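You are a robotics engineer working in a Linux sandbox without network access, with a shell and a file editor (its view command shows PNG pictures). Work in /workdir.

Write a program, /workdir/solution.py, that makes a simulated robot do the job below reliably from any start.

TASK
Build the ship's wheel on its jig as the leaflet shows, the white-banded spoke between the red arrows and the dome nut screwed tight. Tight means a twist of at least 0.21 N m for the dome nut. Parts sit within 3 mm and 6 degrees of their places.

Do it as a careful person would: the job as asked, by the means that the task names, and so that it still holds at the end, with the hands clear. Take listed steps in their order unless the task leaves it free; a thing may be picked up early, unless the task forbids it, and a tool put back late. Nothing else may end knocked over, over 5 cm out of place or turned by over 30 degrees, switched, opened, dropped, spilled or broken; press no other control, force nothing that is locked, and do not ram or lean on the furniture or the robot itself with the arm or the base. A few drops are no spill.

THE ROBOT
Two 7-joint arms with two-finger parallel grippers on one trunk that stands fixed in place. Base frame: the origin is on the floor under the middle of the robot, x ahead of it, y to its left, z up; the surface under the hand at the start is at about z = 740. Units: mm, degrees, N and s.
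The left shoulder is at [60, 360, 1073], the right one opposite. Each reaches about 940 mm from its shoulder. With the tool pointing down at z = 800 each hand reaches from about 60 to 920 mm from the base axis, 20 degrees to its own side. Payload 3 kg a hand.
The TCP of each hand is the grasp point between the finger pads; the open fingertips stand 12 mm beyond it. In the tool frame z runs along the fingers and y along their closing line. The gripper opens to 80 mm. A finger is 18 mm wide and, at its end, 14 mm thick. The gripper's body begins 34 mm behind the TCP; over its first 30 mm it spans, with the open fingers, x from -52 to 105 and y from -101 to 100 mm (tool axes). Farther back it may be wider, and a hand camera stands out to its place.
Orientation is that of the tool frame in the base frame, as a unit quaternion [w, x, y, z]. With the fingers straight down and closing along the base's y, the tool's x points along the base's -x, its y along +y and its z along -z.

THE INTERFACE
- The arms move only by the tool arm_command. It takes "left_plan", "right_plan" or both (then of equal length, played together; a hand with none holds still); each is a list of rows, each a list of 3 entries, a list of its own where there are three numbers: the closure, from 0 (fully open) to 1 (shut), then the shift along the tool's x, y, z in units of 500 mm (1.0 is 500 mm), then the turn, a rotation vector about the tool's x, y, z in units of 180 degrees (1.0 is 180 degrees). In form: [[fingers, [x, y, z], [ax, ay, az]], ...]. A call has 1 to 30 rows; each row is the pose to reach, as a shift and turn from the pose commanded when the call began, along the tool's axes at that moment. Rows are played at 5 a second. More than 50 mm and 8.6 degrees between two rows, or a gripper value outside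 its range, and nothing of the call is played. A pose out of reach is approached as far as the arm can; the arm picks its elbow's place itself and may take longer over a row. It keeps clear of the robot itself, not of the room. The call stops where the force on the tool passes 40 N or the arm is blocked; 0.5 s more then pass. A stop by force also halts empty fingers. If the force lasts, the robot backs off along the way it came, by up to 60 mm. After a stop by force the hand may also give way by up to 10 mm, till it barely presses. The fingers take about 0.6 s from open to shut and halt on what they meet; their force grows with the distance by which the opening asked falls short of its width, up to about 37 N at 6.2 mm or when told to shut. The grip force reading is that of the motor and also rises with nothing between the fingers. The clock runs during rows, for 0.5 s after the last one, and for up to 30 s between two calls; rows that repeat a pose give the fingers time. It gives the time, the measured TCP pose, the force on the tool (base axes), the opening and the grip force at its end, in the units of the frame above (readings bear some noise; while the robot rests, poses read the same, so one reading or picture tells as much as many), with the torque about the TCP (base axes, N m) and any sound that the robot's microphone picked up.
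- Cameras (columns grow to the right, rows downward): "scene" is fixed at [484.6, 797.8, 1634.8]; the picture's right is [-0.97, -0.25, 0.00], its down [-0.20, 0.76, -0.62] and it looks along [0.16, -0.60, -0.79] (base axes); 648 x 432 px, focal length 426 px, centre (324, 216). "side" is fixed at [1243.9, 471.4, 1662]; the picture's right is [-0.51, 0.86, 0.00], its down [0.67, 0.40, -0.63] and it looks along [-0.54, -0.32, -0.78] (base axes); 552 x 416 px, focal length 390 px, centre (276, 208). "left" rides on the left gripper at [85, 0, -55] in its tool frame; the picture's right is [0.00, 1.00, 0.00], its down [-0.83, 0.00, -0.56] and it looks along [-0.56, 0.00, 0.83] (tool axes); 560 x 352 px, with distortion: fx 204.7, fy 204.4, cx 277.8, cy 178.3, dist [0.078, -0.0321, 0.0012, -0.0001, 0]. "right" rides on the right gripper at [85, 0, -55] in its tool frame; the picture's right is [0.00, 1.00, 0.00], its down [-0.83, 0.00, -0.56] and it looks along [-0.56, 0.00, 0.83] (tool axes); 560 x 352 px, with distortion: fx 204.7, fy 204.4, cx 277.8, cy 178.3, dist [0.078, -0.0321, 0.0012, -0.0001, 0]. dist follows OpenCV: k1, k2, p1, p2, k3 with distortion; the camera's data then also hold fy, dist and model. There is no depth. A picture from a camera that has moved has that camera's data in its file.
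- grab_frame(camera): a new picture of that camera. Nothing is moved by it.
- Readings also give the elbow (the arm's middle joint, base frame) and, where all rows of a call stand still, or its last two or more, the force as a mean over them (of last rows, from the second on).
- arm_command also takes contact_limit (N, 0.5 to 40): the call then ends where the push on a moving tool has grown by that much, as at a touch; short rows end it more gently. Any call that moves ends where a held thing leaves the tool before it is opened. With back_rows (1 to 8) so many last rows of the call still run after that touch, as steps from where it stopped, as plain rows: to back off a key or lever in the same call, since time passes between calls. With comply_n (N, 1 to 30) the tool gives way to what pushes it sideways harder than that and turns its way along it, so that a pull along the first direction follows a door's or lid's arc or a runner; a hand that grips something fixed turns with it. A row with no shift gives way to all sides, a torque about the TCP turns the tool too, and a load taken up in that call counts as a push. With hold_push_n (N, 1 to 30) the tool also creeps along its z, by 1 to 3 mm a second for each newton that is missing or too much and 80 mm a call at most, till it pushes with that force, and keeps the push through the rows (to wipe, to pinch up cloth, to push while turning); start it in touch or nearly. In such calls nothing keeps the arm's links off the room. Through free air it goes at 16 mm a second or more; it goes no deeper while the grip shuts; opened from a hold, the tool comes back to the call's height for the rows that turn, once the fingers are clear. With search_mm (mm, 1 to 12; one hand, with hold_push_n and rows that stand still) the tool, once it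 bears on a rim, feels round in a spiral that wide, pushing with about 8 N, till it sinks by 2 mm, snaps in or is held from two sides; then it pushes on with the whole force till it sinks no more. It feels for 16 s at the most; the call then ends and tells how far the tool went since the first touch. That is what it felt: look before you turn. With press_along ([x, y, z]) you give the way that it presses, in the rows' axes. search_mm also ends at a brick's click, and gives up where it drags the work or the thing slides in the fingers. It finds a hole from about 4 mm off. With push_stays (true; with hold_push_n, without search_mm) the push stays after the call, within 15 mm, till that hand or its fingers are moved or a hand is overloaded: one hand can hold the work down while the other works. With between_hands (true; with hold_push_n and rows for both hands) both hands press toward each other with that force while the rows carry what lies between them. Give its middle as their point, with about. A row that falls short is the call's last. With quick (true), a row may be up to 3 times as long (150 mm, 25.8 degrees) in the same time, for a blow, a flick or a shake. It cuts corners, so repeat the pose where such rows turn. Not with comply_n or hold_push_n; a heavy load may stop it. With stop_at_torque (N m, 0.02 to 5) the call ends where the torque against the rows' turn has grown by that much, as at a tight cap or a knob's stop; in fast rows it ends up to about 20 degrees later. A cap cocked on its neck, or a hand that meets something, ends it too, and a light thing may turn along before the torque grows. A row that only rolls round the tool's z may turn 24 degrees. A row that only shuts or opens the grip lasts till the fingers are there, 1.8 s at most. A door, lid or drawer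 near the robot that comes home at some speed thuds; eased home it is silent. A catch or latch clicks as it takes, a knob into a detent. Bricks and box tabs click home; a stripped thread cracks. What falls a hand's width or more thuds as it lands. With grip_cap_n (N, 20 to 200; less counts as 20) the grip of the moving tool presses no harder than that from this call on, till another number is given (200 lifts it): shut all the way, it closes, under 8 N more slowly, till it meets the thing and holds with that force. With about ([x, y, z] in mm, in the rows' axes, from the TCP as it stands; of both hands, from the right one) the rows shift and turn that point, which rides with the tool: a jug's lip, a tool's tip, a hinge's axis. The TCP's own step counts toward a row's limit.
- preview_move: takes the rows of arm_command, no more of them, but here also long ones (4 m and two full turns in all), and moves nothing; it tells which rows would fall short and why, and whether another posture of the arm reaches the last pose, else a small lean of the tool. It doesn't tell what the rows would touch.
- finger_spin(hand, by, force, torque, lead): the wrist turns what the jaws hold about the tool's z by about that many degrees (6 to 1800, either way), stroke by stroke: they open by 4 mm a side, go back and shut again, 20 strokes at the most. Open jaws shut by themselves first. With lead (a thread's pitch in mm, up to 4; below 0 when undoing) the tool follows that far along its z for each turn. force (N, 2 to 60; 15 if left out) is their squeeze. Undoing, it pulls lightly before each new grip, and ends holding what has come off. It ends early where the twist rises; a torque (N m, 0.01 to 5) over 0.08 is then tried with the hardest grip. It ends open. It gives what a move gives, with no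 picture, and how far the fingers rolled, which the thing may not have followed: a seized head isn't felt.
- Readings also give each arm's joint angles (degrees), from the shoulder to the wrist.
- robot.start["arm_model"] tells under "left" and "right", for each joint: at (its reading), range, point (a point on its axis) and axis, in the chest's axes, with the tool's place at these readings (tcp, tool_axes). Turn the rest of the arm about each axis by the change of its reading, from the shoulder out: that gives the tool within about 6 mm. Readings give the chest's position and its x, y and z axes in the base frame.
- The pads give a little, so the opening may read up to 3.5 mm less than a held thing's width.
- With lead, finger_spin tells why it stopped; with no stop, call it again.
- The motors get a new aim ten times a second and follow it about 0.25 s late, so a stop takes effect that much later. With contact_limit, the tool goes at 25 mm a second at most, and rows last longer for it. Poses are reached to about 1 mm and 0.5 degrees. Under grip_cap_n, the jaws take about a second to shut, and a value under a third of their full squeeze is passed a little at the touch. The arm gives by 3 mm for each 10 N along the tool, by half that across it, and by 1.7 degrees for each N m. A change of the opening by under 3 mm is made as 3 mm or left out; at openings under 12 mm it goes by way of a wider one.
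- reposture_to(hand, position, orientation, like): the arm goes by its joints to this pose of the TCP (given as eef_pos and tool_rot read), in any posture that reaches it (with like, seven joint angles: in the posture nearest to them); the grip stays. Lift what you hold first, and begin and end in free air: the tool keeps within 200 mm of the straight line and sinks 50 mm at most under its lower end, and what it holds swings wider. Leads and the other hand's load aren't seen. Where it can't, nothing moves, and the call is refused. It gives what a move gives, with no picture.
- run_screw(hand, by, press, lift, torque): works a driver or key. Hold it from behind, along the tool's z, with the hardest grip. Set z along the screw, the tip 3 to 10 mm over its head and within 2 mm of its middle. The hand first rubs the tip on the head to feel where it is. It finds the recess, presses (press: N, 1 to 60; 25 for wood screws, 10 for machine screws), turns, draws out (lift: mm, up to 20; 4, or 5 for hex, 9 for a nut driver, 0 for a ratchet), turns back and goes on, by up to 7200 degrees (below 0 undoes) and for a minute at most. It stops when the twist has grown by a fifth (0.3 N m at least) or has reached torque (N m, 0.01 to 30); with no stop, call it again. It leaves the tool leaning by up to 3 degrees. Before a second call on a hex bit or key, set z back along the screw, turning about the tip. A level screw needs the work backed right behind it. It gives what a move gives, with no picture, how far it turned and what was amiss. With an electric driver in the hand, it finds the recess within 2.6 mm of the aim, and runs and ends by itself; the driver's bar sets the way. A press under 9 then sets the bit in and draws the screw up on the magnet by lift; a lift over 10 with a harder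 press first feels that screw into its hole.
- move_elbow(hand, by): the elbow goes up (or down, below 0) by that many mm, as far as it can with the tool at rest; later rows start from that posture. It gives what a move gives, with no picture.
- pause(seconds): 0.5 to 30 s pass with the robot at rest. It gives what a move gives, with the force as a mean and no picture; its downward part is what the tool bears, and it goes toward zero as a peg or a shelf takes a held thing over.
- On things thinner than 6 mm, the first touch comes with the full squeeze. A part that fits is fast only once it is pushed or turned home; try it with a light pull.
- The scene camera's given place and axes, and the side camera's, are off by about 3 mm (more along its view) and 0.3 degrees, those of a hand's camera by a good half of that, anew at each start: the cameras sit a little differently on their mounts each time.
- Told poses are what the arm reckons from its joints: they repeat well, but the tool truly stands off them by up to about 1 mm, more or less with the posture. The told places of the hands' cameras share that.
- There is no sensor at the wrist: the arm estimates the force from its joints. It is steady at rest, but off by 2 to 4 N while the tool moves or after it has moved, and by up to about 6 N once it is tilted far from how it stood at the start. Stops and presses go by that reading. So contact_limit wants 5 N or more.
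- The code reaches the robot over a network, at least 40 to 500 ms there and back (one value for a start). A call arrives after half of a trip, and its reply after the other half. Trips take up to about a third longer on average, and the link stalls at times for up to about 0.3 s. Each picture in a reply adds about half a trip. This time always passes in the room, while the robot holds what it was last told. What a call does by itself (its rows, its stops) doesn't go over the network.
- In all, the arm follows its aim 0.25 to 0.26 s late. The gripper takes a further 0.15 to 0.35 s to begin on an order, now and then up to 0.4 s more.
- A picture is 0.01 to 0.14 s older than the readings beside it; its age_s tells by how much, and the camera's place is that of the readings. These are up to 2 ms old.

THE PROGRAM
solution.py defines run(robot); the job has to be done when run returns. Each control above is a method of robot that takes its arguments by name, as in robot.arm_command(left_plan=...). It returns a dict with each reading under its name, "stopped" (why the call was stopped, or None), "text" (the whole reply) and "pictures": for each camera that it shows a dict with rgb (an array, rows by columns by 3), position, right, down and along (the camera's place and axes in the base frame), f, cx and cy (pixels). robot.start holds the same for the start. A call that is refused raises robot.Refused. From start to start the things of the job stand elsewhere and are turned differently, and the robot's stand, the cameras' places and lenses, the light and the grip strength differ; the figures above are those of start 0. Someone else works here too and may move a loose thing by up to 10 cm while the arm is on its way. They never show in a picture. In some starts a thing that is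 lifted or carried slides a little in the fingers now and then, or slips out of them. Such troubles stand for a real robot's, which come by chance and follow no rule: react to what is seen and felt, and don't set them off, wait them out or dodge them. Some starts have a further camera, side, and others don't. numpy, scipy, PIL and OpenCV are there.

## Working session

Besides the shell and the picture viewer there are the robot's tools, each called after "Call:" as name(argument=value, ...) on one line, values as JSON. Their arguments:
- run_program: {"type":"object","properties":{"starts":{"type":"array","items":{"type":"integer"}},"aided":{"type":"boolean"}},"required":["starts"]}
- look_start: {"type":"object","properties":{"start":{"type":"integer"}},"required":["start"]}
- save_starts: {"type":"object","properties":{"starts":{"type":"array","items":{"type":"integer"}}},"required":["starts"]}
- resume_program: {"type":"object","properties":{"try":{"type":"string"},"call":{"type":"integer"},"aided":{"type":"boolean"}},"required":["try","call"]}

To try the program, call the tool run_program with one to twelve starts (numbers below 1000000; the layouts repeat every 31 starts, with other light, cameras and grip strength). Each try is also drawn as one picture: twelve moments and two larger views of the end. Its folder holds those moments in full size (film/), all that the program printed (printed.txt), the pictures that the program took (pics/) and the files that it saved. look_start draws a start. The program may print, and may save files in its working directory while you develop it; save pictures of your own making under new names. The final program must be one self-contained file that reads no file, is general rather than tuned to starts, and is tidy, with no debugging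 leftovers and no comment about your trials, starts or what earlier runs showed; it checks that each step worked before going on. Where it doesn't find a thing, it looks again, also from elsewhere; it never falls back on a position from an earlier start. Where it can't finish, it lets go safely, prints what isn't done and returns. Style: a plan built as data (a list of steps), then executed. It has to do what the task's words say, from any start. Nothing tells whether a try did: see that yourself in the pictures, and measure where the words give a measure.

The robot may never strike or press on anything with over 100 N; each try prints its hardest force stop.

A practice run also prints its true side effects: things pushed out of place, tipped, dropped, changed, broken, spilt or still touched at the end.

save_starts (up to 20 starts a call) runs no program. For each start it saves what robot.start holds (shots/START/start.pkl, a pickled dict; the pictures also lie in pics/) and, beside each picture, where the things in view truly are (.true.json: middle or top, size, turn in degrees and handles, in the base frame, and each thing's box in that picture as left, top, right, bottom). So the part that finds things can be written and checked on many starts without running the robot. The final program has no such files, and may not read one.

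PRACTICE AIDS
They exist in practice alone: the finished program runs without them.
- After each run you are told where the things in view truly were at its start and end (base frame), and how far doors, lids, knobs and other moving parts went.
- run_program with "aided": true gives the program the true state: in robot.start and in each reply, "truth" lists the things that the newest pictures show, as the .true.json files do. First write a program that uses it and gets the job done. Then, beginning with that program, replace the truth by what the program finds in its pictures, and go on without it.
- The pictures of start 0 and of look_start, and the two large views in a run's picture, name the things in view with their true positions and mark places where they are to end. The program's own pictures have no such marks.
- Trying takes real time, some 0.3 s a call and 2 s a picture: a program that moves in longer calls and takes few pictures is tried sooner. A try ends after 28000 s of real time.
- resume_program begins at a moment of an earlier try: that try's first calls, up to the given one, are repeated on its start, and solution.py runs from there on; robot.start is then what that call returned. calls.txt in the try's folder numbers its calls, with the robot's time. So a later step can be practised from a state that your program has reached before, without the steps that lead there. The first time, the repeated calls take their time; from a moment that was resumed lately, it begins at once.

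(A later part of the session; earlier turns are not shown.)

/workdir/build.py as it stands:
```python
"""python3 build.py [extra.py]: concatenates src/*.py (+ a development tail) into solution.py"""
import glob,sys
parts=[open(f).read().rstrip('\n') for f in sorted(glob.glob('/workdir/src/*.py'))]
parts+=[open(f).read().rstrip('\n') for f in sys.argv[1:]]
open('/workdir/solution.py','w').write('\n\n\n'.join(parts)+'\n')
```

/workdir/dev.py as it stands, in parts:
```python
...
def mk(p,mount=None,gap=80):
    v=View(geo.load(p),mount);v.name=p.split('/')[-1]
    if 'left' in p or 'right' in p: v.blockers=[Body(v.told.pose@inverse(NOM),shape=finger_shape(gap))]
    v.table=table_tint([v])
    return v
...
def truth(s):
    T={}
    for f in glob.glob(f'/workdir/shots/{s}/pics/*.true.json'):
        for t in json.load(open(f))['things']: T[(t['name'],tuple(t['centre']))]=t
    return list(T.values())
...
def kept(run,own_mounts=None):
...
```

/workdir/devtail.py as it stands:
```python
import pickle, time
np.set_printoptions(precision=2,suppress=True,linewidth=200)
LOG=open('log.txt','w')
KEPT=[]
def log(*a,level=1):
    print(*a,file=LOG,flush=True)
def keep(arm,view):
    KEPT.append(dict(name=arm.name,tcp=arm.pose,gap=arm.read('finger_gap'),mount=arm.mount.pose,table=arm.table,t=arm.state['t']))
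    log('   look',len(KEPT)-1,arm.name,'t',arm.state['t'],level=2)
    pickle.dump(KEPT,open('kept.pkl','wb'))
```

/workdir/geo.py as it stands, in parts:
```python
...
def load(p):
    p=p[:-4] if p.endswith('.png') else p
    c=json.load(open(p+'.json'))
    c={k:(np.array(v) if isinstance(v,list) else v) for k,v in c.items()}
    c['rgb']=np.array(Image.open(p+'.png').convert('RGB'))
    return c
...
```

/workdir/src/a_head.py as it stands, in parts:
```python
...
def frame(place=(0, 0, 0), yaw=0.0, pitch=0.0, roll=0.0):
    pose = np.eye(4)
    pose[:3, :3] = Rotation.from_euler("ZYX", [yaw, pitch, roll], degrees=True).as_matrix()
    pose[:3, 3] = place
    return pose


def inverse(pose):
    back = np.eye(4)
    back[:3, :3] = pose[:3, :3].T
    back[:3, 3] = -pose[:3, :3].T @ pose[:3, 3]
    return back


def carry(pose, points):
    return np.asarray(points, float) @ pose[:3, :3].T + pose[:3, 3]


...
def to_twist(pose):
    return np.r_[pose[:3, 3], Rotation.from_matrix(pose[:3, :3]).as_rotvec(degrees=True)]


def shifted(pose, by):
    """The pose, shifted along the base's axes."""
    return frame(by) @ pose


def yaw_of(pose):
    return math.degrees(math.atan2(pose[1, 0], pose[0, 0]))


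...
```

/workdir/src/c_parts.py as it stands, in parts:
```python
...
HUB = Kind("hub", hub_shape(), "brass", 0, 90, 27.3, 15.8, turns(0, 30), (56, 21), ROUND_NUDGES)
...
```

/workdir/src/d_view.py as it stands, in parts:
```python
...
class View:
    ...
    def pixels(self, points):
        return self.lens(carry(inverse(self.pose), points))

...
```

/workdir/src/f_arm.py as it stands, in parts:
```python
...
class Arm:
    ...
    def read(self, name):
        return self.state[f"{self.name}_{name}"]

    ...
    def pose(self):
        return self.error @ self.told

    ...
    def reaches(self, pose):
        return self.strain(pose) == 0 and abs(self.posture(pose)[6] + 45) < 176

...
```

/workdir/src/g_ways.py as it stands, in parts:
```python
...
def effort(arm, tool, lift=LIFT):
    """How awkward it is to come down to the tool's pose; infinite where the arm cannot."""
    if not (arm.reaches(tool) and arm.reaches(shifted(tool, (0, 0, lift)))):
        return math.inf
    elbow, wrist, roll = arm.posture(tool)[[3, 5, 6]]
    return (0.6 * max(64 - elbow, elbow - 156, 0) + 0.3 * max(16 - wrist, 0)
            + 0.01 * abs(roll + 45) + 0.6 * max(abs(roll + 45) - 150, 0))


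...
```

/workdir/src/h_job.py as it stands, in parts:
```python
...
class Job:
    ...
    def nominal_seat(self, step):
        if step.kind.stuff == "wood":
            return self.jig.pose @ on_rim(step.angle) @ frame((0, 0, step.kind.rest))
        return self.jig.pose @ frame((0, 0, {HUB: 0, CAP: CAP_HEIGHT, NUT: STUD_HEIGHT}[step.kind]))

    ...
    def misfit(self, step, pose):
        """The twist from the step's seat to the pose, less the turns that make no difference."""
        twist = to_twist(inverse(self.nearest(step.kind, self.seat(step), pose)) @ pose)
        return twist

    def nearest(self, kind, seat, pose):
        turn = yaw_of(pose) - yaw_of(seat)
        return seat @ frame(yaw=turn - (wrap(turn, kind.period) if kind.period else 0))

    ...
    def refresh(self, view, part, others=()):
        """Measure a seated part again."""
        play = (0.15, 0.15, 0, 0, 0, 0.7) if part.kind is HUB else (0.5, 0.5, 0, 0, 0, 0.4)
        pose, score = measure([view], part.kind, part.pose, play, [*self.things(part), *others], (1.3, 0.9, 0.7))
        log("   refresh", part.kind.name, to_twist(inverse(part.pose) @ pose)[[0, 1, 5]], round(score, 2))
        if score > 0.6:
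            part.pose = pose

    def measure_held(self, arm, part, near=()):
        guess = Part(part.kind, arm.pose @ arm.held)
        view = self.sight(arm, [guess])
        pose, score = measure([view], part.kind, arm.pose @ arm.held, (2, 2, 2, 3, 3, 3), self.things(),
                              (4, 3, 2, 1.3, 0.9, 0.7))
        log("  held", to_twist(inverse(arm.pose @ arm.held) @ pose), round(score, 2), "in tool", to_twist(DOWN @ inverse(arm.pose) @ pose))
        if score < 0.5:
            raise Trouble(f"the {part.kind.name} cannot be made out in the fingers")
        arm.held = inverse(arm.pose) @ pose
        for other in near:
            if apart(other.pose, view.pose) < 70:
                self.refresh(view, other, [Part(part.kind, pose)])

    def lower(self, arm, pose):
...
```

```bash
cd /workdir && ./L 015 | grep -E 'STEP|TROUBLE|BLOCK|DROP|confirm|bottom|stock|GIVE|lag|STOP' | cut -c1-170; ./L 015 '292.5' | head -40
```

```text
stock [('spo', 543, 370), ('spo', 498, 430), ('spo', 447, 271), ('whi', 588, 411), ('spo', 634, 370), ('spo', 741, 362), ('spo', 849, 352), ('spo', 682, 415), ('seg', 531
STEP hub
  bottom [ 0.    0.24  0.69 -0.08  0.2  -0.01]
 confirm [-0.26 -0.39  0.81  0.22  0.03  0.17] 0.87 nominal [-0.26 -0.39  0.81  0.22  0.03  0.17]
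STEP white-banded spoke at 0 degrees
  bottom [-0.58 -0.47  0.42 -0.52  0.29 -0.21]
 confirm [-0.47 -0.48  0.33  0.11  0.19 -0.17] 0.86 nominal [-0.77 -0.54  0.33  0.11  0.19 -0.01]
STEP spoke at 90 degrees
  bottom [-0.58  0.27  0.63 -0.51  0.46  0.14]
 confirm [ 0.53  0.27 -0.   -0.42 -0.4  -0.05] 0.84 nominal [ 0.23  0.34 -0.   -0.42 -0.4  -0.26]
STEP spoke at 180 degrees
  bottom [-0.99 -0.16  0.46 -0.13  0.79 -0.19]
 confirm [-0.17 -0.22 -0.07  0.48 -0.37 -0.18] 0.86 nominal [-0.47 -0.14 -0.07  0.48 -0.38 -0.41]
STEP spoke at 270 degrees
  lower STOP [-0.2  -0.02  1.02  0.16  0.21 -0.09] [-2.6, -0.5, -0.2] [0.03, -0.22, -0.25]
  bottom [-0.37  0.13  0.33 -0.61 -0.09 -0.19]
 confirm [-0.32  0.11 -0.13 -0.42 -0.18 -0.19] 0.89 nominal [-0.62  0.05 -0.13 -0.42 -0.18 -0.03]
STEP spoke at 45 degrees
  lower STOP [-0.07 -0.32  1.43  0.01  0.32  0.06] [-1.0, -0.7, 0.5] [-0.02, -0.02, 0.02]
  bottom [ 0.06  0.48  0.49  0.6  -0.21  0.15]
 confirm [ 0.8   0.6  -0.15  0.4  -0.09 -0.01] 0.88 nominal [ 0.5   0.61 -0.15  0.4  -0.09 -0.05]
STEP spoke at 135 degrees
  bottom [-0.51  0.01  0.09  1.11 -0.09 -0.17]
 confirm [-0.19 -0.33 -0.59 -0.14  0.72  0.24] 0.92 nominal [-0.5  -0.14 -0.59 -0.14  0.72 -0.26]
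STEP spoke at 225 degrees
  bottom [-0.7   0.16  0.75  0.66 -0.15 -0.09]
 confirm [ 0.22  0.07 -0.05 -0.09 -0.26 -0.13] 0.88 nominal [-0.08  0.07 -0.05 -0.09 -0.26 -0.13]
STEP spoke at 315 degrees
  bottom [ 0.01  0.13  0.47 -0.07  0.32  0.17]
 confirm [ 1.47 -0.1  -0.61 -0.08 -0.2  -0.36] 0.88 nominal [ 1.17 -0.11 -0.61 -0.08 -0.2  -0.31]
STEP segment at 22.5 degrees
  bottom [ 0.78  0.85 -0.18 -0.07 -0.58  0.23]
 confirm [ 0.61  0.96 -0.49 -1.02 -1.43  0.19] 0.9 nominal [ 0.03  1.31 -0.49 -1.02 -1.43  0.16]
STEP segment at 112.5 degrees
stock [('seg', 531, -159), ('seg', 658, -204), ('seg', 611, -294), ('seg', 784, -414), ('seg', 591, -171), ('cap', 830, -291), ('seg', 506, -315), ('seg', 443, -267), ('n
TROUBLE the segment is no longer where it was
STEP segment at 112.5 degrees
  bottom [ 0.25 -1.29  1.31 -0.56  0.08  0.15]
 confirm [-0.06  0.58 -1.    0.08 -1.29  0.67] 0.87 nominal [-0.64  0.52 -1.    0.08 -1.29  0.6 ]
STEP segment at 202.5 degrees
  bottom [ 0.61  0.83  0.65  0.55 -1.48  0.17]
 confirm [ 0.4   1.05  0.55  0.09 -1.41 -0.2 ] 0.87 nominal [-0.11  1.3   0.55  0.09 -1.41 -0.11]
STEP segment at 292.5 degrees
TROUBLE the left arm cannot get there: it found no way there; nothing moved
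STEP segment at 292.5 degrees
TROUBLE the left arm cannot get there: it found no way there; nothing moved
STEP segment at 292.5 degrees
TROUBLE the left arm cannot get there: it found no way there; nothing moved
STEP segment at 292.5 degrees
TROUBLE the left arm cannot get there: it found no way there; nothing moved
STEP segment at 292.5 degrees
TROUBLE the left arm cannot get there: it found no way there; nothing moved
STEP segment at 292.5 degrees
TROUBLE the left arm cannot get there: it found no way there; nothing moved
STEP segment at 292.5 degrees
TROUBLE the left arm cannot get there: it found no way there; nothing moved
STEP segment at 292.5 degrees
TROUBLE the left arm cannot get there: it found no way there; nothing moved
GIVE UP too many attempts
STEP segment at 292.5 degrees
 way left 6 final [ 442.61 -267.19] tilt 8 [ 59.  62.   0.  66.   0.  57. -40.] [  33.   56.    0.   80.    0.   40. -123.]
TROUBLE the left arm cannot get there: it found no way there; nothing moved
STEP segment at 292.5 degrees
 way left 6 final [ 442.61 -267.19] tilt 8 [ 59.  62.   0.  66.   0.  57. -40.] [  33.   56.    0.   80.    0.   40. -123.]
TROUBLE the left arm cannot get there: it found no way there; nothing moved
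STEP segment at 292.5 degrees
 way left 6 final [ 442.61 -267.19] tilt 8 [ 59.  62.   0.  66.   0.  57. -40.] [  33.   56.    0.   80.    0.   40. -123.]
TROUBLE the left arm cannot get there: it found no way there; nothing moved
STEP segment at 292.5 degrees
 way left 6 final [ 442.61 -267.19] tilt 8 [ 59.  62.   0.  66.   0.  57. -40.] [  33.   56.    0.   80.    0.   40. -123.]
TROUBLE the left arm cannot get there: it found no way there; nothing moved
STEP segment at 292.5 degrees
 way left 6 final [ 442.61 -267.19] tilt 8 [ 59.  62.   0.  66.   0.  57. -40.] [  33.   56.    0.   80.    0.   40. -123.]
TROUBLE the left arm cannot get there: it found no way there; nothing moved
STEP segment at 292.5 degrees
 way left 6 final [ 442.61 -267.19] tilt 8 [ 59.  62.   0.  66.   0.  57. -40.] [  33.   56.    0.   80.    0.   40. -123.]
TROUBLE the left arm cannot get there: it found no way there; nothing moved
STEP segment at 292.5 degrees
 way left 6 final [ 442.61 -267.19] tilt 8 [ 59.  62.   0.  66.   0.  57. -40.] [  33.   56.    0.   80.    0.   40. -123.]
TROUBLE the left arm cannot get there: it found no way there; nothing moved
STEP segment at 292.5 degrees
 way left 6 final [ 442.61 -267.19] tilt 8 [ 59.  62.   0.  66.   0.  57. -40.] [  33.   56.    0.   80.    0.   40. -123.]
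TROUBLE the left arm cannot get there: it found no way there; nothing moved
GIVE UP too many attempts
```

```bash
cd /workdir && ./L 015 'STEP segment at 22.5' | grep -v -E 'STEP segment at 292|TROUBLE the left|way left 6' | head -70; grep -E 'look|STEP' runs/015*/log.txt | tail -32 | tr '\n' ' '
```

```text
STEP segment at 22.5 degrees
 way left 13 final [ 461.04 -160.06] tilt 0 [ 52.  46.   0. 100.   0.  34. -47.] [ 20.  56.   0.  79.   0.  46. -49.]
 inspect [ 0.03 -0.11 -1.43  0.    0.   -0.15] 0.93
 way left 13 final [ 461.06 -160.17] tilt 0 [ 52.  46.   0. 100.   0.  34. -47.] [ 20.  56.   0.  79.   0.  46. -49.]
 down None [ 0.19  0.11 -0.24  0.16 -0.01  0.17] [-1.1, -0.6, -0.9] 32.8
 gap 26.0 29.3 [-1.4, -1.0, -1.2]
 path 16 831
 brought [ 25.  53.  -7.  80.   8.  48. -53.] 26.0
  sight 0.87 [ 0.53 -0.3   0.66 -0.19 -0.07 -0.1 ]
  held [ 0.44 -0.1   1.08  0.42  0.12  0.09] 0.85 in tool [ 0.1   0.44 -3.92  0.23  0.42 90.09]
   refresh spoke [-0.72  0.06  0.19] 0.79
  lower  [0.39 0.28 0.45 0.03 0.11 0.12] [-1.6, -0.2, 1.2] [0.02, -0.16, -0.16]
  sight 0.86 [ 0.53 -0.49  1.08 -0.26  0.04 -0.09]
  held [ 0.15  0.62  0.22 -0.03 -0.59  0.06] 0.93 in tool [-0.51  0.59 -3.7   0.67 -0.06 90.14]
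  bottom [ 0.78  0.85 -0.18 -0.07 -0.58  0.23]
  sight 0.9 [ 0.55 -0.65  0.46 -0.15 -0.   -0.11]
   refresh white-banded spoke [ 0.13  0.51 -0.27] 0.87
   refresh spoke [-0.11 -0.   -0.05] 0.89
 confirm [ 0.61  0.96 -0.49 -1.02 -1.43  0.19] 0.9 nominal [ 0.03  1.31 -0.49 -1.02 -1.43  0.16]
STEP segment at 112.5 degrees
 way right 3 final [ 590.45 -342.32] tilt 0 [  2.  32.   0. 129.   0.  19. -93.] [  46.   62.    0.   67.    0.   51. -157.]
 inspect [-2.    5.27  0.31  0.    0.   -9.1 ] 0.0
stock [('seg', 531, -159), ('seg', 658, -204), ('seg', 611, -294), ('seg', 784, -414), ('seg', 591, -171), ('cap', 830, -291), ('seg', 506, -315), ('seg', 443, -267), ('nut', 442, 19)]
TROUBLE the segment is no longer where it was
STEP segment at 112.5 degrees
 way right 4 final [ 506.49 -314.96] tilt 0 [  6.  25.   0. 144.   0.  11. -95.] [  46.   62.    0.   67.    0.   51. -157.]
 inspect [ 0.3   0.25  0.16  0.    0.   -0.12] 0.87
 way right 4 final [ 506.75 -314.65] tilt 0 [  6.  25.   0. 144.   0.  11. -95.] [  46.   62.    0.   67.    0.   51. -157.]
 down None [ 0.14  0.07 -0.15 -0.09  0.07 -0.05] [0.0, -0.7, -0.6] 32.8
 gap 26.0 28.6 [0.1, -0.6, -0.7]
 path 19 811
 brought [  31.   61.   22.   68.  -23.   55. -147.] 26.0
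  sight 0.86 [-0.96 -0.84  1.51 -0.11  0.14  0.11]
  held [ 0.65 -0.17 -0.03  0.22 -0.48  0.34] 0.87 in tool [ -0.17  -0.65  -5.03  -0.2   -0.55 -89.66]
   refresh spoke [-0.72 -0.12 -0.03] 0.76
  lower  [ 0.19 -0.25  0.32  0.04 -0.    0.2 ] [-0.5, -0.4, -1.0] [-0.01, -0.04, -0.01]
  sight 0.83 [-0.51 -0.47  1.19 -0.22 -0.02  0.09]
  held [ 0.16 -1.21  0.87 -0.71  0.23  0.03] 0.91 in tool [ -1.38  -0.8   -4.16  -0.58   0.19 -89.63]
  bottom [ 0.25 -1.29  1.31 -0.56  0.08  0.15]
  sight 0.88 [-0.48 -0.38  0.66 -0.08  0.07  0.1 ]
   refresh spoke [ 0.01 -0.73  0.05] 0.86
   refresh spoke [0.07 0.51 0.35] 0.87
 confirm [-0.06  0.58 -1.    0.08 -1.29  0.67] 0.87 nominal [-0.64  0.52 -1.    0.08 -1.29  0.6 ]
STEP segment at 202.5 degrees
 way right 5 final [ 657.78 -203.69] tilt 0 [ 15.  41.   0. 110.   0.  29.  85.] [ 40.  38.   0. 114.   0.  29. -73.]
 inspect [-0.   -0.45 -1.1   0.    0.    0.51] 0.92
 way right 5 final [ 657.93 -204.12] tilt 0 [ 15.  41.   0. 110.   0.  29.  85.] [ 40.  38.   0. 114.   0.  29. -73.]
 down None [-0.   -0.24 -0.18 -0.16 -0.03  0.11] [-0.8, -0.1, -0.2] 32.8
 gap 26.0 29.0 [-0.6, -0.3, -0.3]
 path 29 811
 brought [  6.  41.  34. 113. -37.  38. -49.] 26.0
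  sight 0.84 [ 0.35 -0.28  1.44 -0.16 -0.05  0.  ]
  held [ 0.05 -0.06  0.68  0.07  1.28 -0.21] 0.84 in tool [ 0.06  0.05 -4.32 -0.95  1.06 89.79]
   refresh spoke [-0.61  0.3   0.03] 0.77
  lower  [-0.04 -0.16 -0.03  0.1   0.21 -0.06] [0.0, -0.1, 0.2] [-0.01, 0.09, 0.04]
  sight 0.81 [ 0.31 -0.11  1.39 -0.18  0.03 -0.07]
  held [ 0.46  1.05  1.    0.48 -1.66  0.13] 0.89 in tool [-0.99  0.54 -3.32  0.73  0.13 89.92]
  bottom [ 0.61  0.83  0.65  0.55 -1.48  0.17]
  sight 0.88 [ 0.22 -0.12  0.64 -0.02 -0.04 -0.04]
   refresh spoke [0.04 0.05 0.12] 0.88
   refresh spoke [0.31 0.21 0.18] 0.85
 confirm [ 0.4   1.05  0.55  0.09 -1.41 -0.2 ] 0.87 nominal [-0.11  1.3   0.55  0.09 -1.41 -0.11]
GIVE UP too many attempts
   look 49 left t 299.0    look 50 left t 309.6    look 51 left t 314.7    look 52 left t 320.5 STEP segment at 22.5 degrees    look 53 left t 326.6    look 54 left t 337.4    look 55 left t 344.1    look 56 left t 349.5 STEP segment at 112.5 degrees    look 57 right t 359.2    look 58 right t 364.0    look 59 right t 366.0    look 60 right t 370.0 STEP segment at 112.5 degrees    look 61 right t 376.1    look 62 right t 387.4    look 63 right t 394.1    look 64 right t 399.3 STEP segment at 202.5 degrees    look 65 right t 409.3    look 66 right t 423.5    look 67 right t 430.2    look 68 right t 435.5 STEP segment at 292.5 degrees STEP segment at 292.5 degrees STEP segment at 292.5 degrees STEP segment at 292.5 degrees STEP segment at 292.5 degrees STEP segment at 292.5 degrees STEP segment at 292.5 degrees STEP segment at 292.5 degrees 
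```

```bash
cd /workdir && cat > d5.py <<'E'
from dev import *
K=kept('015_start2')
ims=[]
for i in (54,55,66,67):
    v=K[i]
    im=Image.fromarray(np.clip(v.rgb*1.4,0,255).astype(np.uint8)).crop((190,110,370,352)).resize((900,1210),Image.BICUBIC)
    ims.append(im.resize((450,605),Image.LANCZOS) if 0 else im)
W=Image.new('RGB',(1800,1210))
W.paste(ims[0],(0,0));W.paste(ims[3],(900,0))
W.save('v/a.png')
E
python3 d5.py
```

```text
(no output)
```

View /workdir/v/a.png

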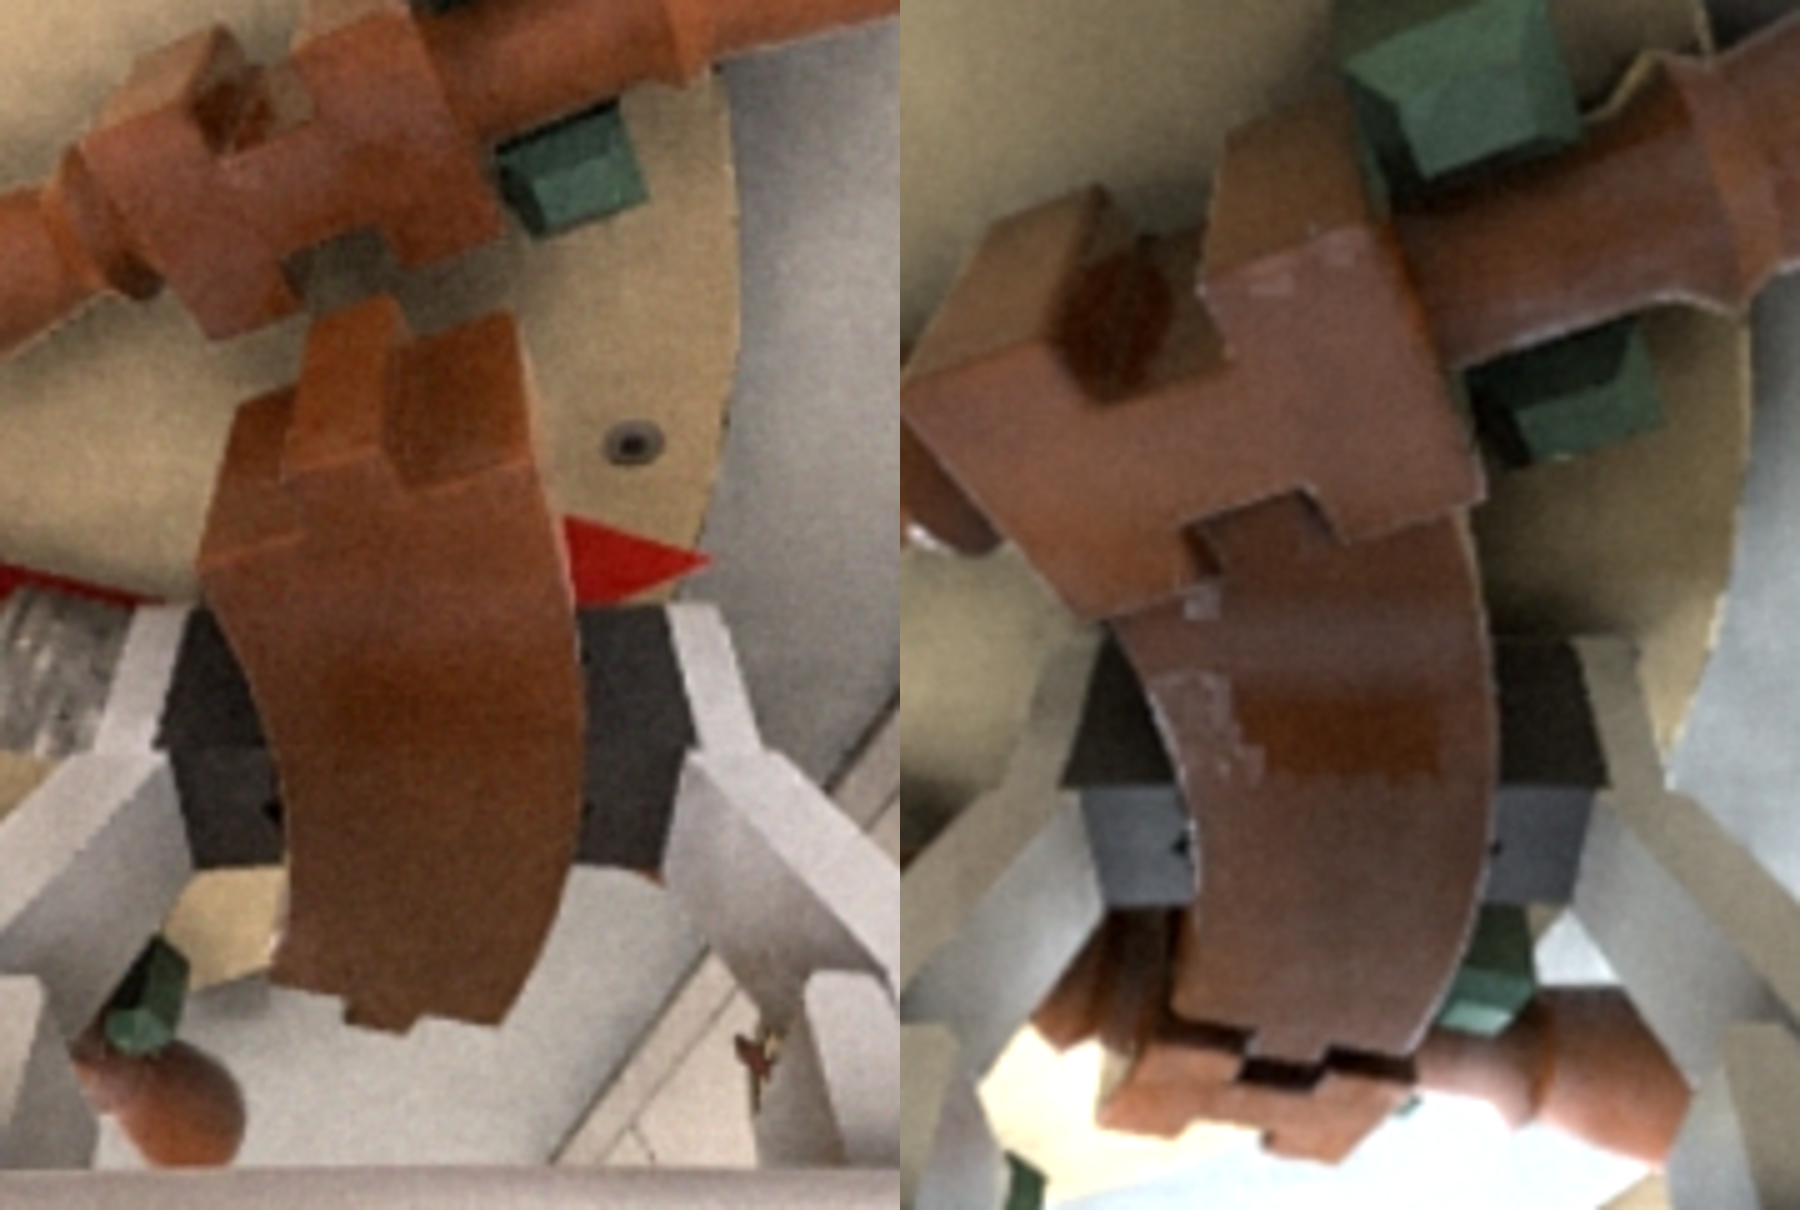

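```bash
cd /workdir && python3 - <<'E'
def sub(f,a,b,n=1):
    s=open(f).read(); assert a in s,(f,a); open(f,'w').write(s.replace(a,b) if n==0 else s.replace(a,b,n))
f='src/g_ways.py'
sub(f,'''    if not (arm.reaches(tool) and arm.reaches(shifted(tool, (0, 0, lift)))):
''','''    from_other_hand = np.linalg.norm(tool[:2, 3] - arm.home[:2, 3] * (1, -1))
    if from_other_hand < 250 or not (arm.reaches(tool) and arm.reaches(shifted(tool, (0, 0, lift)))):
''')
sub(f,'''0.3 * max(16 - wrist, 0)
''','''0.3 * max(16 - wrist, 0) + 0.2 * max(340 - from_other_hand, 0)
''')
f='src/h_job.py'
sub(f,'''        for other in near:
            self.refresh(view, other, [part])
        log(" confirm", self.misfit(step, part.pose), round(score, 2), "nominal", to_twist(inverse(self.nearest(part.kind, self.nominal_seat(step), part.pose)) @ part.pose))
''','''        log(" confirm", self.misfit(step, part.pose), round(score, 2))
        if part.kind.stuff == "wood" or part.kind is HUB:
            part.pose = frame((*part.pose[:2, 3], self.nominal_seat(step)[2, 3]), yaw_of(part.pose))
            self.refresh(view, part)
        for other in near:
            self.refresh(view, other, [part])
        log(" nominal", to_twist(inverse(self.nearest(part.kind, self.nominal_seat(step), part.pose)) @ part.pose)[[0, 1, 5]])
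''')
E
python3 build.py devtail.py; cat > R <<'E'
#!/bin/bash
for r in "$@"; do for d in runs/$r*; do echo "== $d"; grep -E 'STEP|TROUBLE|BLOCK|DROP|GIVE|lag|relay' $d/log.txt | sed -E 's/ degrees//; s/STEP (white-banded )?//; s/spoke at /s/; s/segment at /g/' | cut -c1-150 | tr '\n' ';'; echo; done; done
E
chmod +x R
```

```text
(no output)
```

Call:
run_program(starts=[2])

```text
start 2: the program ran to its end; ended at 128 s after 70 calls; force stops 0; side effects: none; picture: runs/016_start2/film.png
truly, at the start (base frame, mm): wheel hub middle [757.0, -158.0, 758.0], turned 10.0 degrees; wheel spoke middle [681.0, 399.0, 751.0], turned 85.0 degrees; rim segment middle [459.0, -160.0, 750.0], turned -9.0 degrees; wheel spoke middle [543.0, 386.0, 751.0], turned -90.0 degrees; rim segment middle [441.0, -267.0, 750.0], turned -11.0 degrees; king spoke middle [587.0, 396.0, 751.0], turned 90.0 degrees; rim segment middle [529.0, -159.0, 750.0], turned 2.0 degrees; wheel spoke middle [857.0, 340.0, 751.0], turned 125.0 degrees; rim segment middle [504.0, -316.0, 750.0], turned 11.0 degrees; wheel spoke middle [446.0, 287.0, 751.0], turned -84.0 degrees; rim segment middle [588.0, -171.0, 750.0], turned -2.0 degrees; wheel spoke middle [634.0, 386.0, 751.0], turned -90.0 degrees; rim segment middle [589.0, -343.0, 750.0], turned 5.0 degrees; wheel spoke middle [741.0, 377.0, 751.0], turned -88.0 degrees; rim segment middle [656.0, -204.0, 750.0], turned 20.0 degrees; wheel spoke middle [498.0, 414.0, 751.0], turned 90.0 degrees
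truly, at the end (base frame, mm): wheel hub middle [635.0, 70.0, 770.0], turned 0.0 degrees; wheel spoke middle [681.0, 399.0, 751.0], turned 85.0 degrees; rim segment middle [459.0, -160.0, 750.0], turned -9.0 degrees; wheel spoke middle [543.0, 386.0, 751.0], turned -90.0 degrees; rim segment middle [441.0, -267.0, 750.0], turned -11.0 degrees; king spoke middle [674.0, 159.0, 763.0], turned 36.0 degrees; rim segment middle [529.0, -159.0, 750.0], turned 2.0 degrees; wheel spoke middle [857.0, 340.0, 751.0], turned 125.0 degrees; rim segment middle [504.0, -316.0, 750.0], turned 11.0 degrees; wheel spoke middle [446.0, 287.0, 751.0], turned -84.0 degrees; rim segment middle [588.0, -171.0, 750.0], turned -2.0 degrees; wheel spoke middle [634.0, 386.0, 751.0], turned -90.0 degrees; rim segment middle [589.0, -343.0, 750.0], turned 5.0 degrees; wheel spoke middle [741.0, 377.0, 751.0], turned -88.0 degrees; rim segment middle [656.0, -204.0, 750.0], turned 20.0 degrees; wheel spoke middle [498.0, 414.0, 751.0], turned 90.0 degrees
too many attempts
```

```bash
cd /workdir && ./L 016 'STEP white' | head -14; grep -E 'cmd.*left the' runs/016*/log.txt; cat > d6.py <<'E'
from dev import *
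K=kept(sys.argv[1]);idx=[int(a) for a in sys.argv[2:]]
n=len(idx);c=min(n,3);W=Image.new('RGB',(560*c,352*((n+c-1)//c)))
for k,i in enumerate(idx):
    im=Image.fromarray(K[i].rgb.astype(np.uint8));ImageDraw.Draw(im).text((2,2),str(i),fill=(255,255,0));W.paste(im,(560*(k%c),352*(k//c)))
W.save('v/a.png')
E
python3 d6.py 016 -3 -2 -1
```

```text
STEP white-banded spoke at 0 degrees
 way left 3 final [586.52 411.52] tilt 0 [ -6.  32.   0. 129.   0.  19.  85.] [23. 61.  0. 69.  0. 50. 23.]
 inspect [ 0.43 -0.55 -0.66  0.    0.    0.05] 0.87
 way left 3 final [587.07 411.95] tilt 0 [ -6.  32.   0. 129.   0.  19.  85.] [23. 61.  0. 69.  0. 50. 23.]
 down None [-0.15 -0.03 -0.06 -0.16 -0.   -0.07] [-2.5, -1.5, 1.1] 29.0
 gap 21.8 29.3 [-2.6, -1.4, 1.0]
 path 15 831
TROUBLE the left arm fell short: stopped in row 13 (left hand): the held thing left the tool; the commanded pose is now the measured one
DROPPED [727.  127.7 826.4  -0.    0.   14.7]
stock [('spo', 847, 353), ('seg', 892, 6), ('spo', 542, 370), ('spo', 634, 370), ('spo', 742, 362), ('spo', 447, 271), ('spo', 497, 430), ('spo', 682, 415), ('seg', 591, -171), ('seg', 531, 
STEP white-banded spoke at 0 degrees
TROUBLE no white-banded spoke is in sight
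STEP white-banded spoke at 0 degrees
TROUBLE no white-banded spoke is in sight
   cmd left 17 {} stopped in row 13 (left hand): the held thing left the tool; the commanded pose is now the measured one
```

View /workdir/v/a.png

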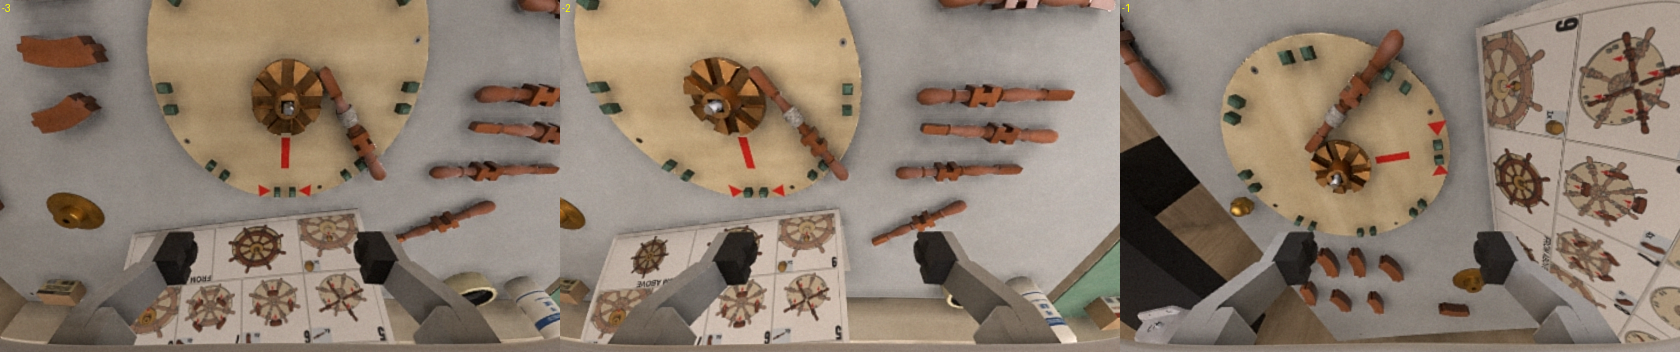

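```bash
cd /workdir && ls shots | tr '\n' ' '; cat > d7.py <<'E'
from dev import *
import collections
C=collections.Counter()
for s in range(31):
    for t in truth(s): C[t['name']]+=1
print(C)
for s in (0,1,2,3,4,5,15,22):
    print(s,[(t['name'],t['centre'],t['size'],t['yaw']) for t in truth(s) if not any(w in t['name'] for w in ('spoke','segment','hub'))])
print(open('/workdir/lay0.pkl','rb').read(0), type(pickle.load(open('lay0.pkl','rb'))))
E
python3 d7.py | cut -c1-600; head -30 p1.py
```

```text
0 1 10 11 12 13 14 15 16 17 18 19 2 20 21 22 23 24 25 26 27 28 29 3 30 4 5 6 7 8 9 Counter({'wheel spoke': 217, 'rim segment': 217, 'wheel hub': 31, 'king spoke': 31})
0 []
1 []
2 []
3 []
4 []
5 []
15 []
22 []
b'' <class 'dict'>
exec(open('dev.py').read())
L={**pickle.load(open('lay0.pkl','rb')),**pickle.load(open('lay1.pkl','rb'))}
class Rb: start=pickle.load(open('shots/0/start.pkl','rb'))
arms=[Arm(Rb,'left'),Arm(Rb,'right')]
def layout(s):
    J,F=L[s];J=frame([round((J[0,3]-35)/50)*50+35,round((J[1,3]-20)/50)*50+20,752])
    P=[]
    for t in truth(s):
        if any(np.linalg.norm(np.array(t['centre'][:2])-q.c)<5 for q in P): continue
        k=SPOKE if 'spoke' in t['name'] else SEGMENT if 'segment' in t['name'] else HUB
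        p=frame([*t['centre'][:2],740+k.rest],t['yaw'])
        if k is SPOKE:p=p@frame((15.0,0,0))
        P.append(Part(k,p,'king' in t['name']));P[-1].c=np.array(t['centre'][:2])
    for name,p,sc in F:
        k={k.name:k for k in KINDS}[name]
        if k in(SEGMENT,CAP,NUT) and all(np.linalg.norm(p[:2,3]-q.c)>45 for q in P) and sum(q.kind is k for q in P)<(8 if k is SEGMENT else 1) and p[0,3]<J[0,3]+330 and p[1,3]<J[1,3]+150:
            P.append(Part(k,p));P[-1].c=p[:2,3]
    return J,P
STEPS=[(HUB,0)]+[(SPOKE,a) for a in(0,90,180,270,45,135,225,315)]+[(SEGMENT,a+22.5) for a in(0,90,180,270,45,135,225,315)]+[(CAP,0),(NUT,0)]
def seat(J,k,a): return J@frame(yaw=a)@frame((RIM_RADIUS,0,k.rest)) if k in(SPOKE,SEGMENT) else J@frame((0,0,{HUB:0,CAP:16.5,NUT:50}[k]))
if __name__=='__main__':
  for s in range(int(sys.argv[1]),31,2):
    J,P=layout(s);fixed=[Body(J,shape=JIG)];out=[];t0=time.time()
    hull=cv2.convexHull(np.array([p.c for p in P]+[J[:2,3]],np.float32))
    spots=np.array([(x,y) for x in range(260,950,20) for y in range(-520,520,20) if cv2.pointPolygonTest(hull,(x,y),True)>0],float)
    for i,(k,a) in enumerate(STEPS):
        rem=[b for kk,b in STEPS[i:] if kk is k];cand=[p for p in P if p.kind is k]
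        if k is SPOKE and a==0: rem=[0];cand=[p for p in cand if p.banded]
        if not cand: out.append('-');continue
        W=[[direct_way(arms,p,seat(J,k,b),fixed+([q for q in P if q is not p] if b==a else [])) for p in cand] for b in rem]
```

```bash
cd /workdir && cat > d7.py <<'E'
from dev import *
L={**pickle.load(open('lay0.pkl','rb')),**pickle.load(open('lay1.pkl','rb'))}
ims=[]
for s in range(0,31,2):
    J=L[s][0];v=mk(f'/workdir/shots/{s}/pics/000_scene.png')
    xs=np.arange(480,-330,-2.6);ys=np.arange(640,-740,-2.6)
    G=np.stack(np.meshgrid(xs+J[0,3],ys+J[1,3],[740],indexing='ij'),-1)[:,:,0]
    px=v.pixels(G).astype(np.float32)
    im=Image.fromarray(np.clip(cv2.remap(v.rgb,px[...,0],px[...,1],cv2.INTER_CUBIC),0,255).astype(np.uint8));d=ImageDraw.Draw(im)
    P=lambda x,y:((640-y)/2.6,(480-x)/2.6)
    d.line([P(400,170),P(190,170),P(190,-170),P(400,-170)],fill=(0,255,0));d.text((2,2),f'{s} {J[0,3]:.0f} {J[1,3]:.0f}',fill=(255,255,0))
    ims.append(im)
w,h=ims[0].size;W=Image.new('RGB',(w*4,h*4))
for k,im in enumerate(ims): W.paste(im,(w*(k%4),h*(k//4)))
W.save('v/a.png')
E
python3 d7.py
```

```text
(no output)
```

View /workdir/v/a.png

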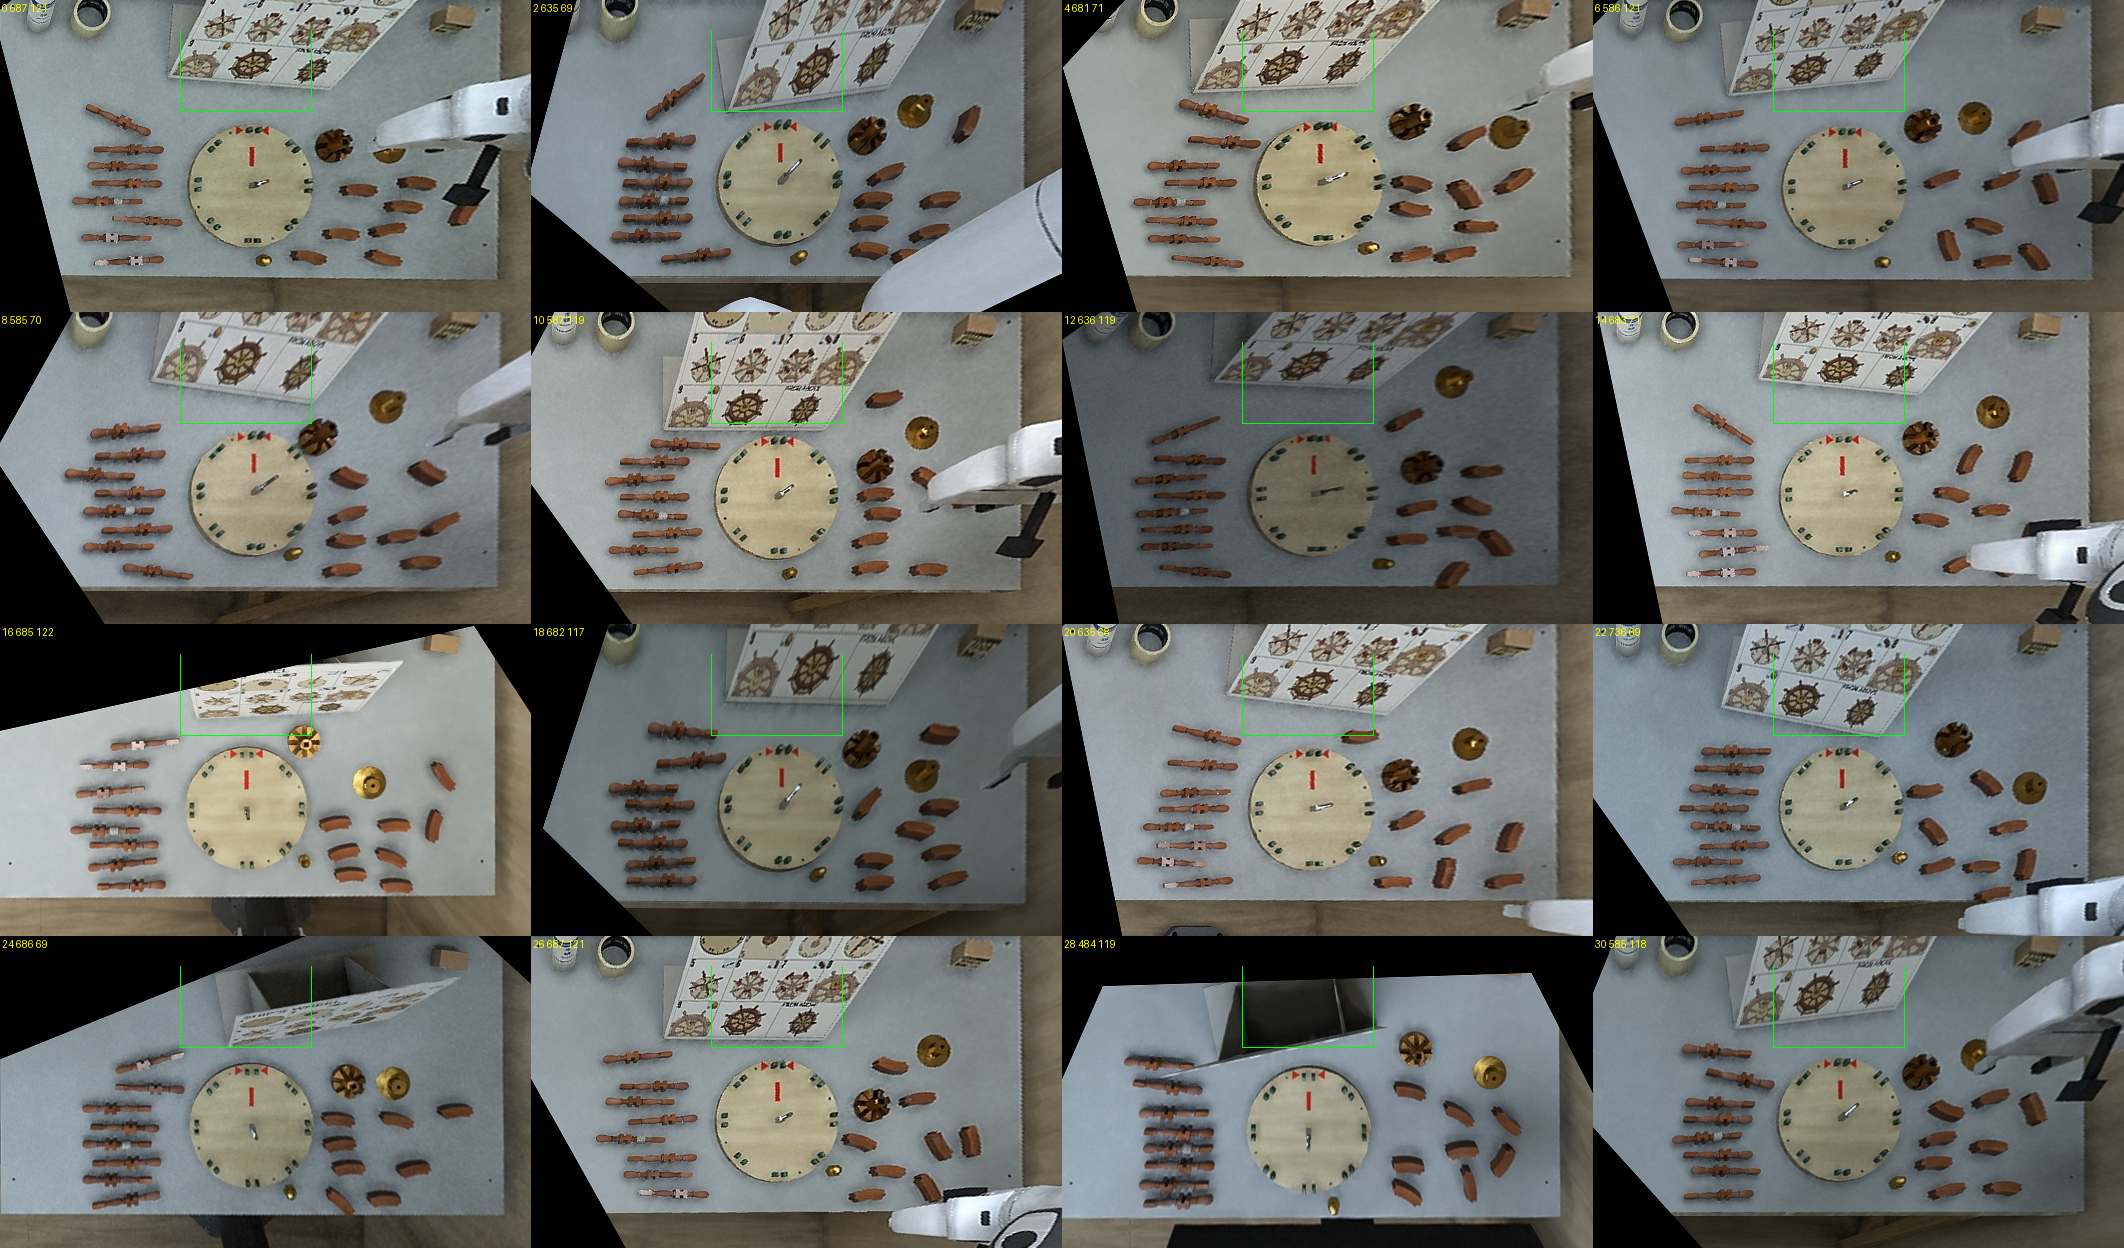

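```bash
cd /workdir && cat > d8.py <<'E'
from dev import *
L={**pickle.load(open('lay0.pkl','rb')),**pickle.load(open('lay1.pkl','rb'))}
ims=[]
for s,c in ((10,'scene'),(28,'scene'),(24,'scene'),(0,'side'),(10,'left'),(2,'side')):
    f=f'/workdir/shots/{s}/pics/000_{c}.png'
    if not os.path.exists(f): print('no',f);continue
    v=mk(f);J=L[s][0];px=v.pixels(carry(J,[(230,30,40)]))[0].astype(int)
    print(s,c,v.pose[:3,3])
    ims.append(Image.fromarray(v.rgb.astype(np.uint8)).crop((px[0]-130,px[1]-110,px[0]+130,px[1]+110)).resize((624,528),Image.BICUBIC))
w,h=ims[0].size;W=Image.new('RGB',(w*3,h*2))
for k,im in enumerate(ims): W.paste(im,(w*(k%3),h*(k//3)))
W.save('v/a.png')
E
python3 d8.py
```

```text
10 scene [ 140.5  716.9 1594.4]
28 scene [1230.6  108.5 1599.7]
24 scene [1211.8  275.7 1671.5]
0 side [1243.9  471.4 1662. ]
10 left [ 323.5   47.6 1123.6]
2 side [ 948.6  822.2 1421.6]
```

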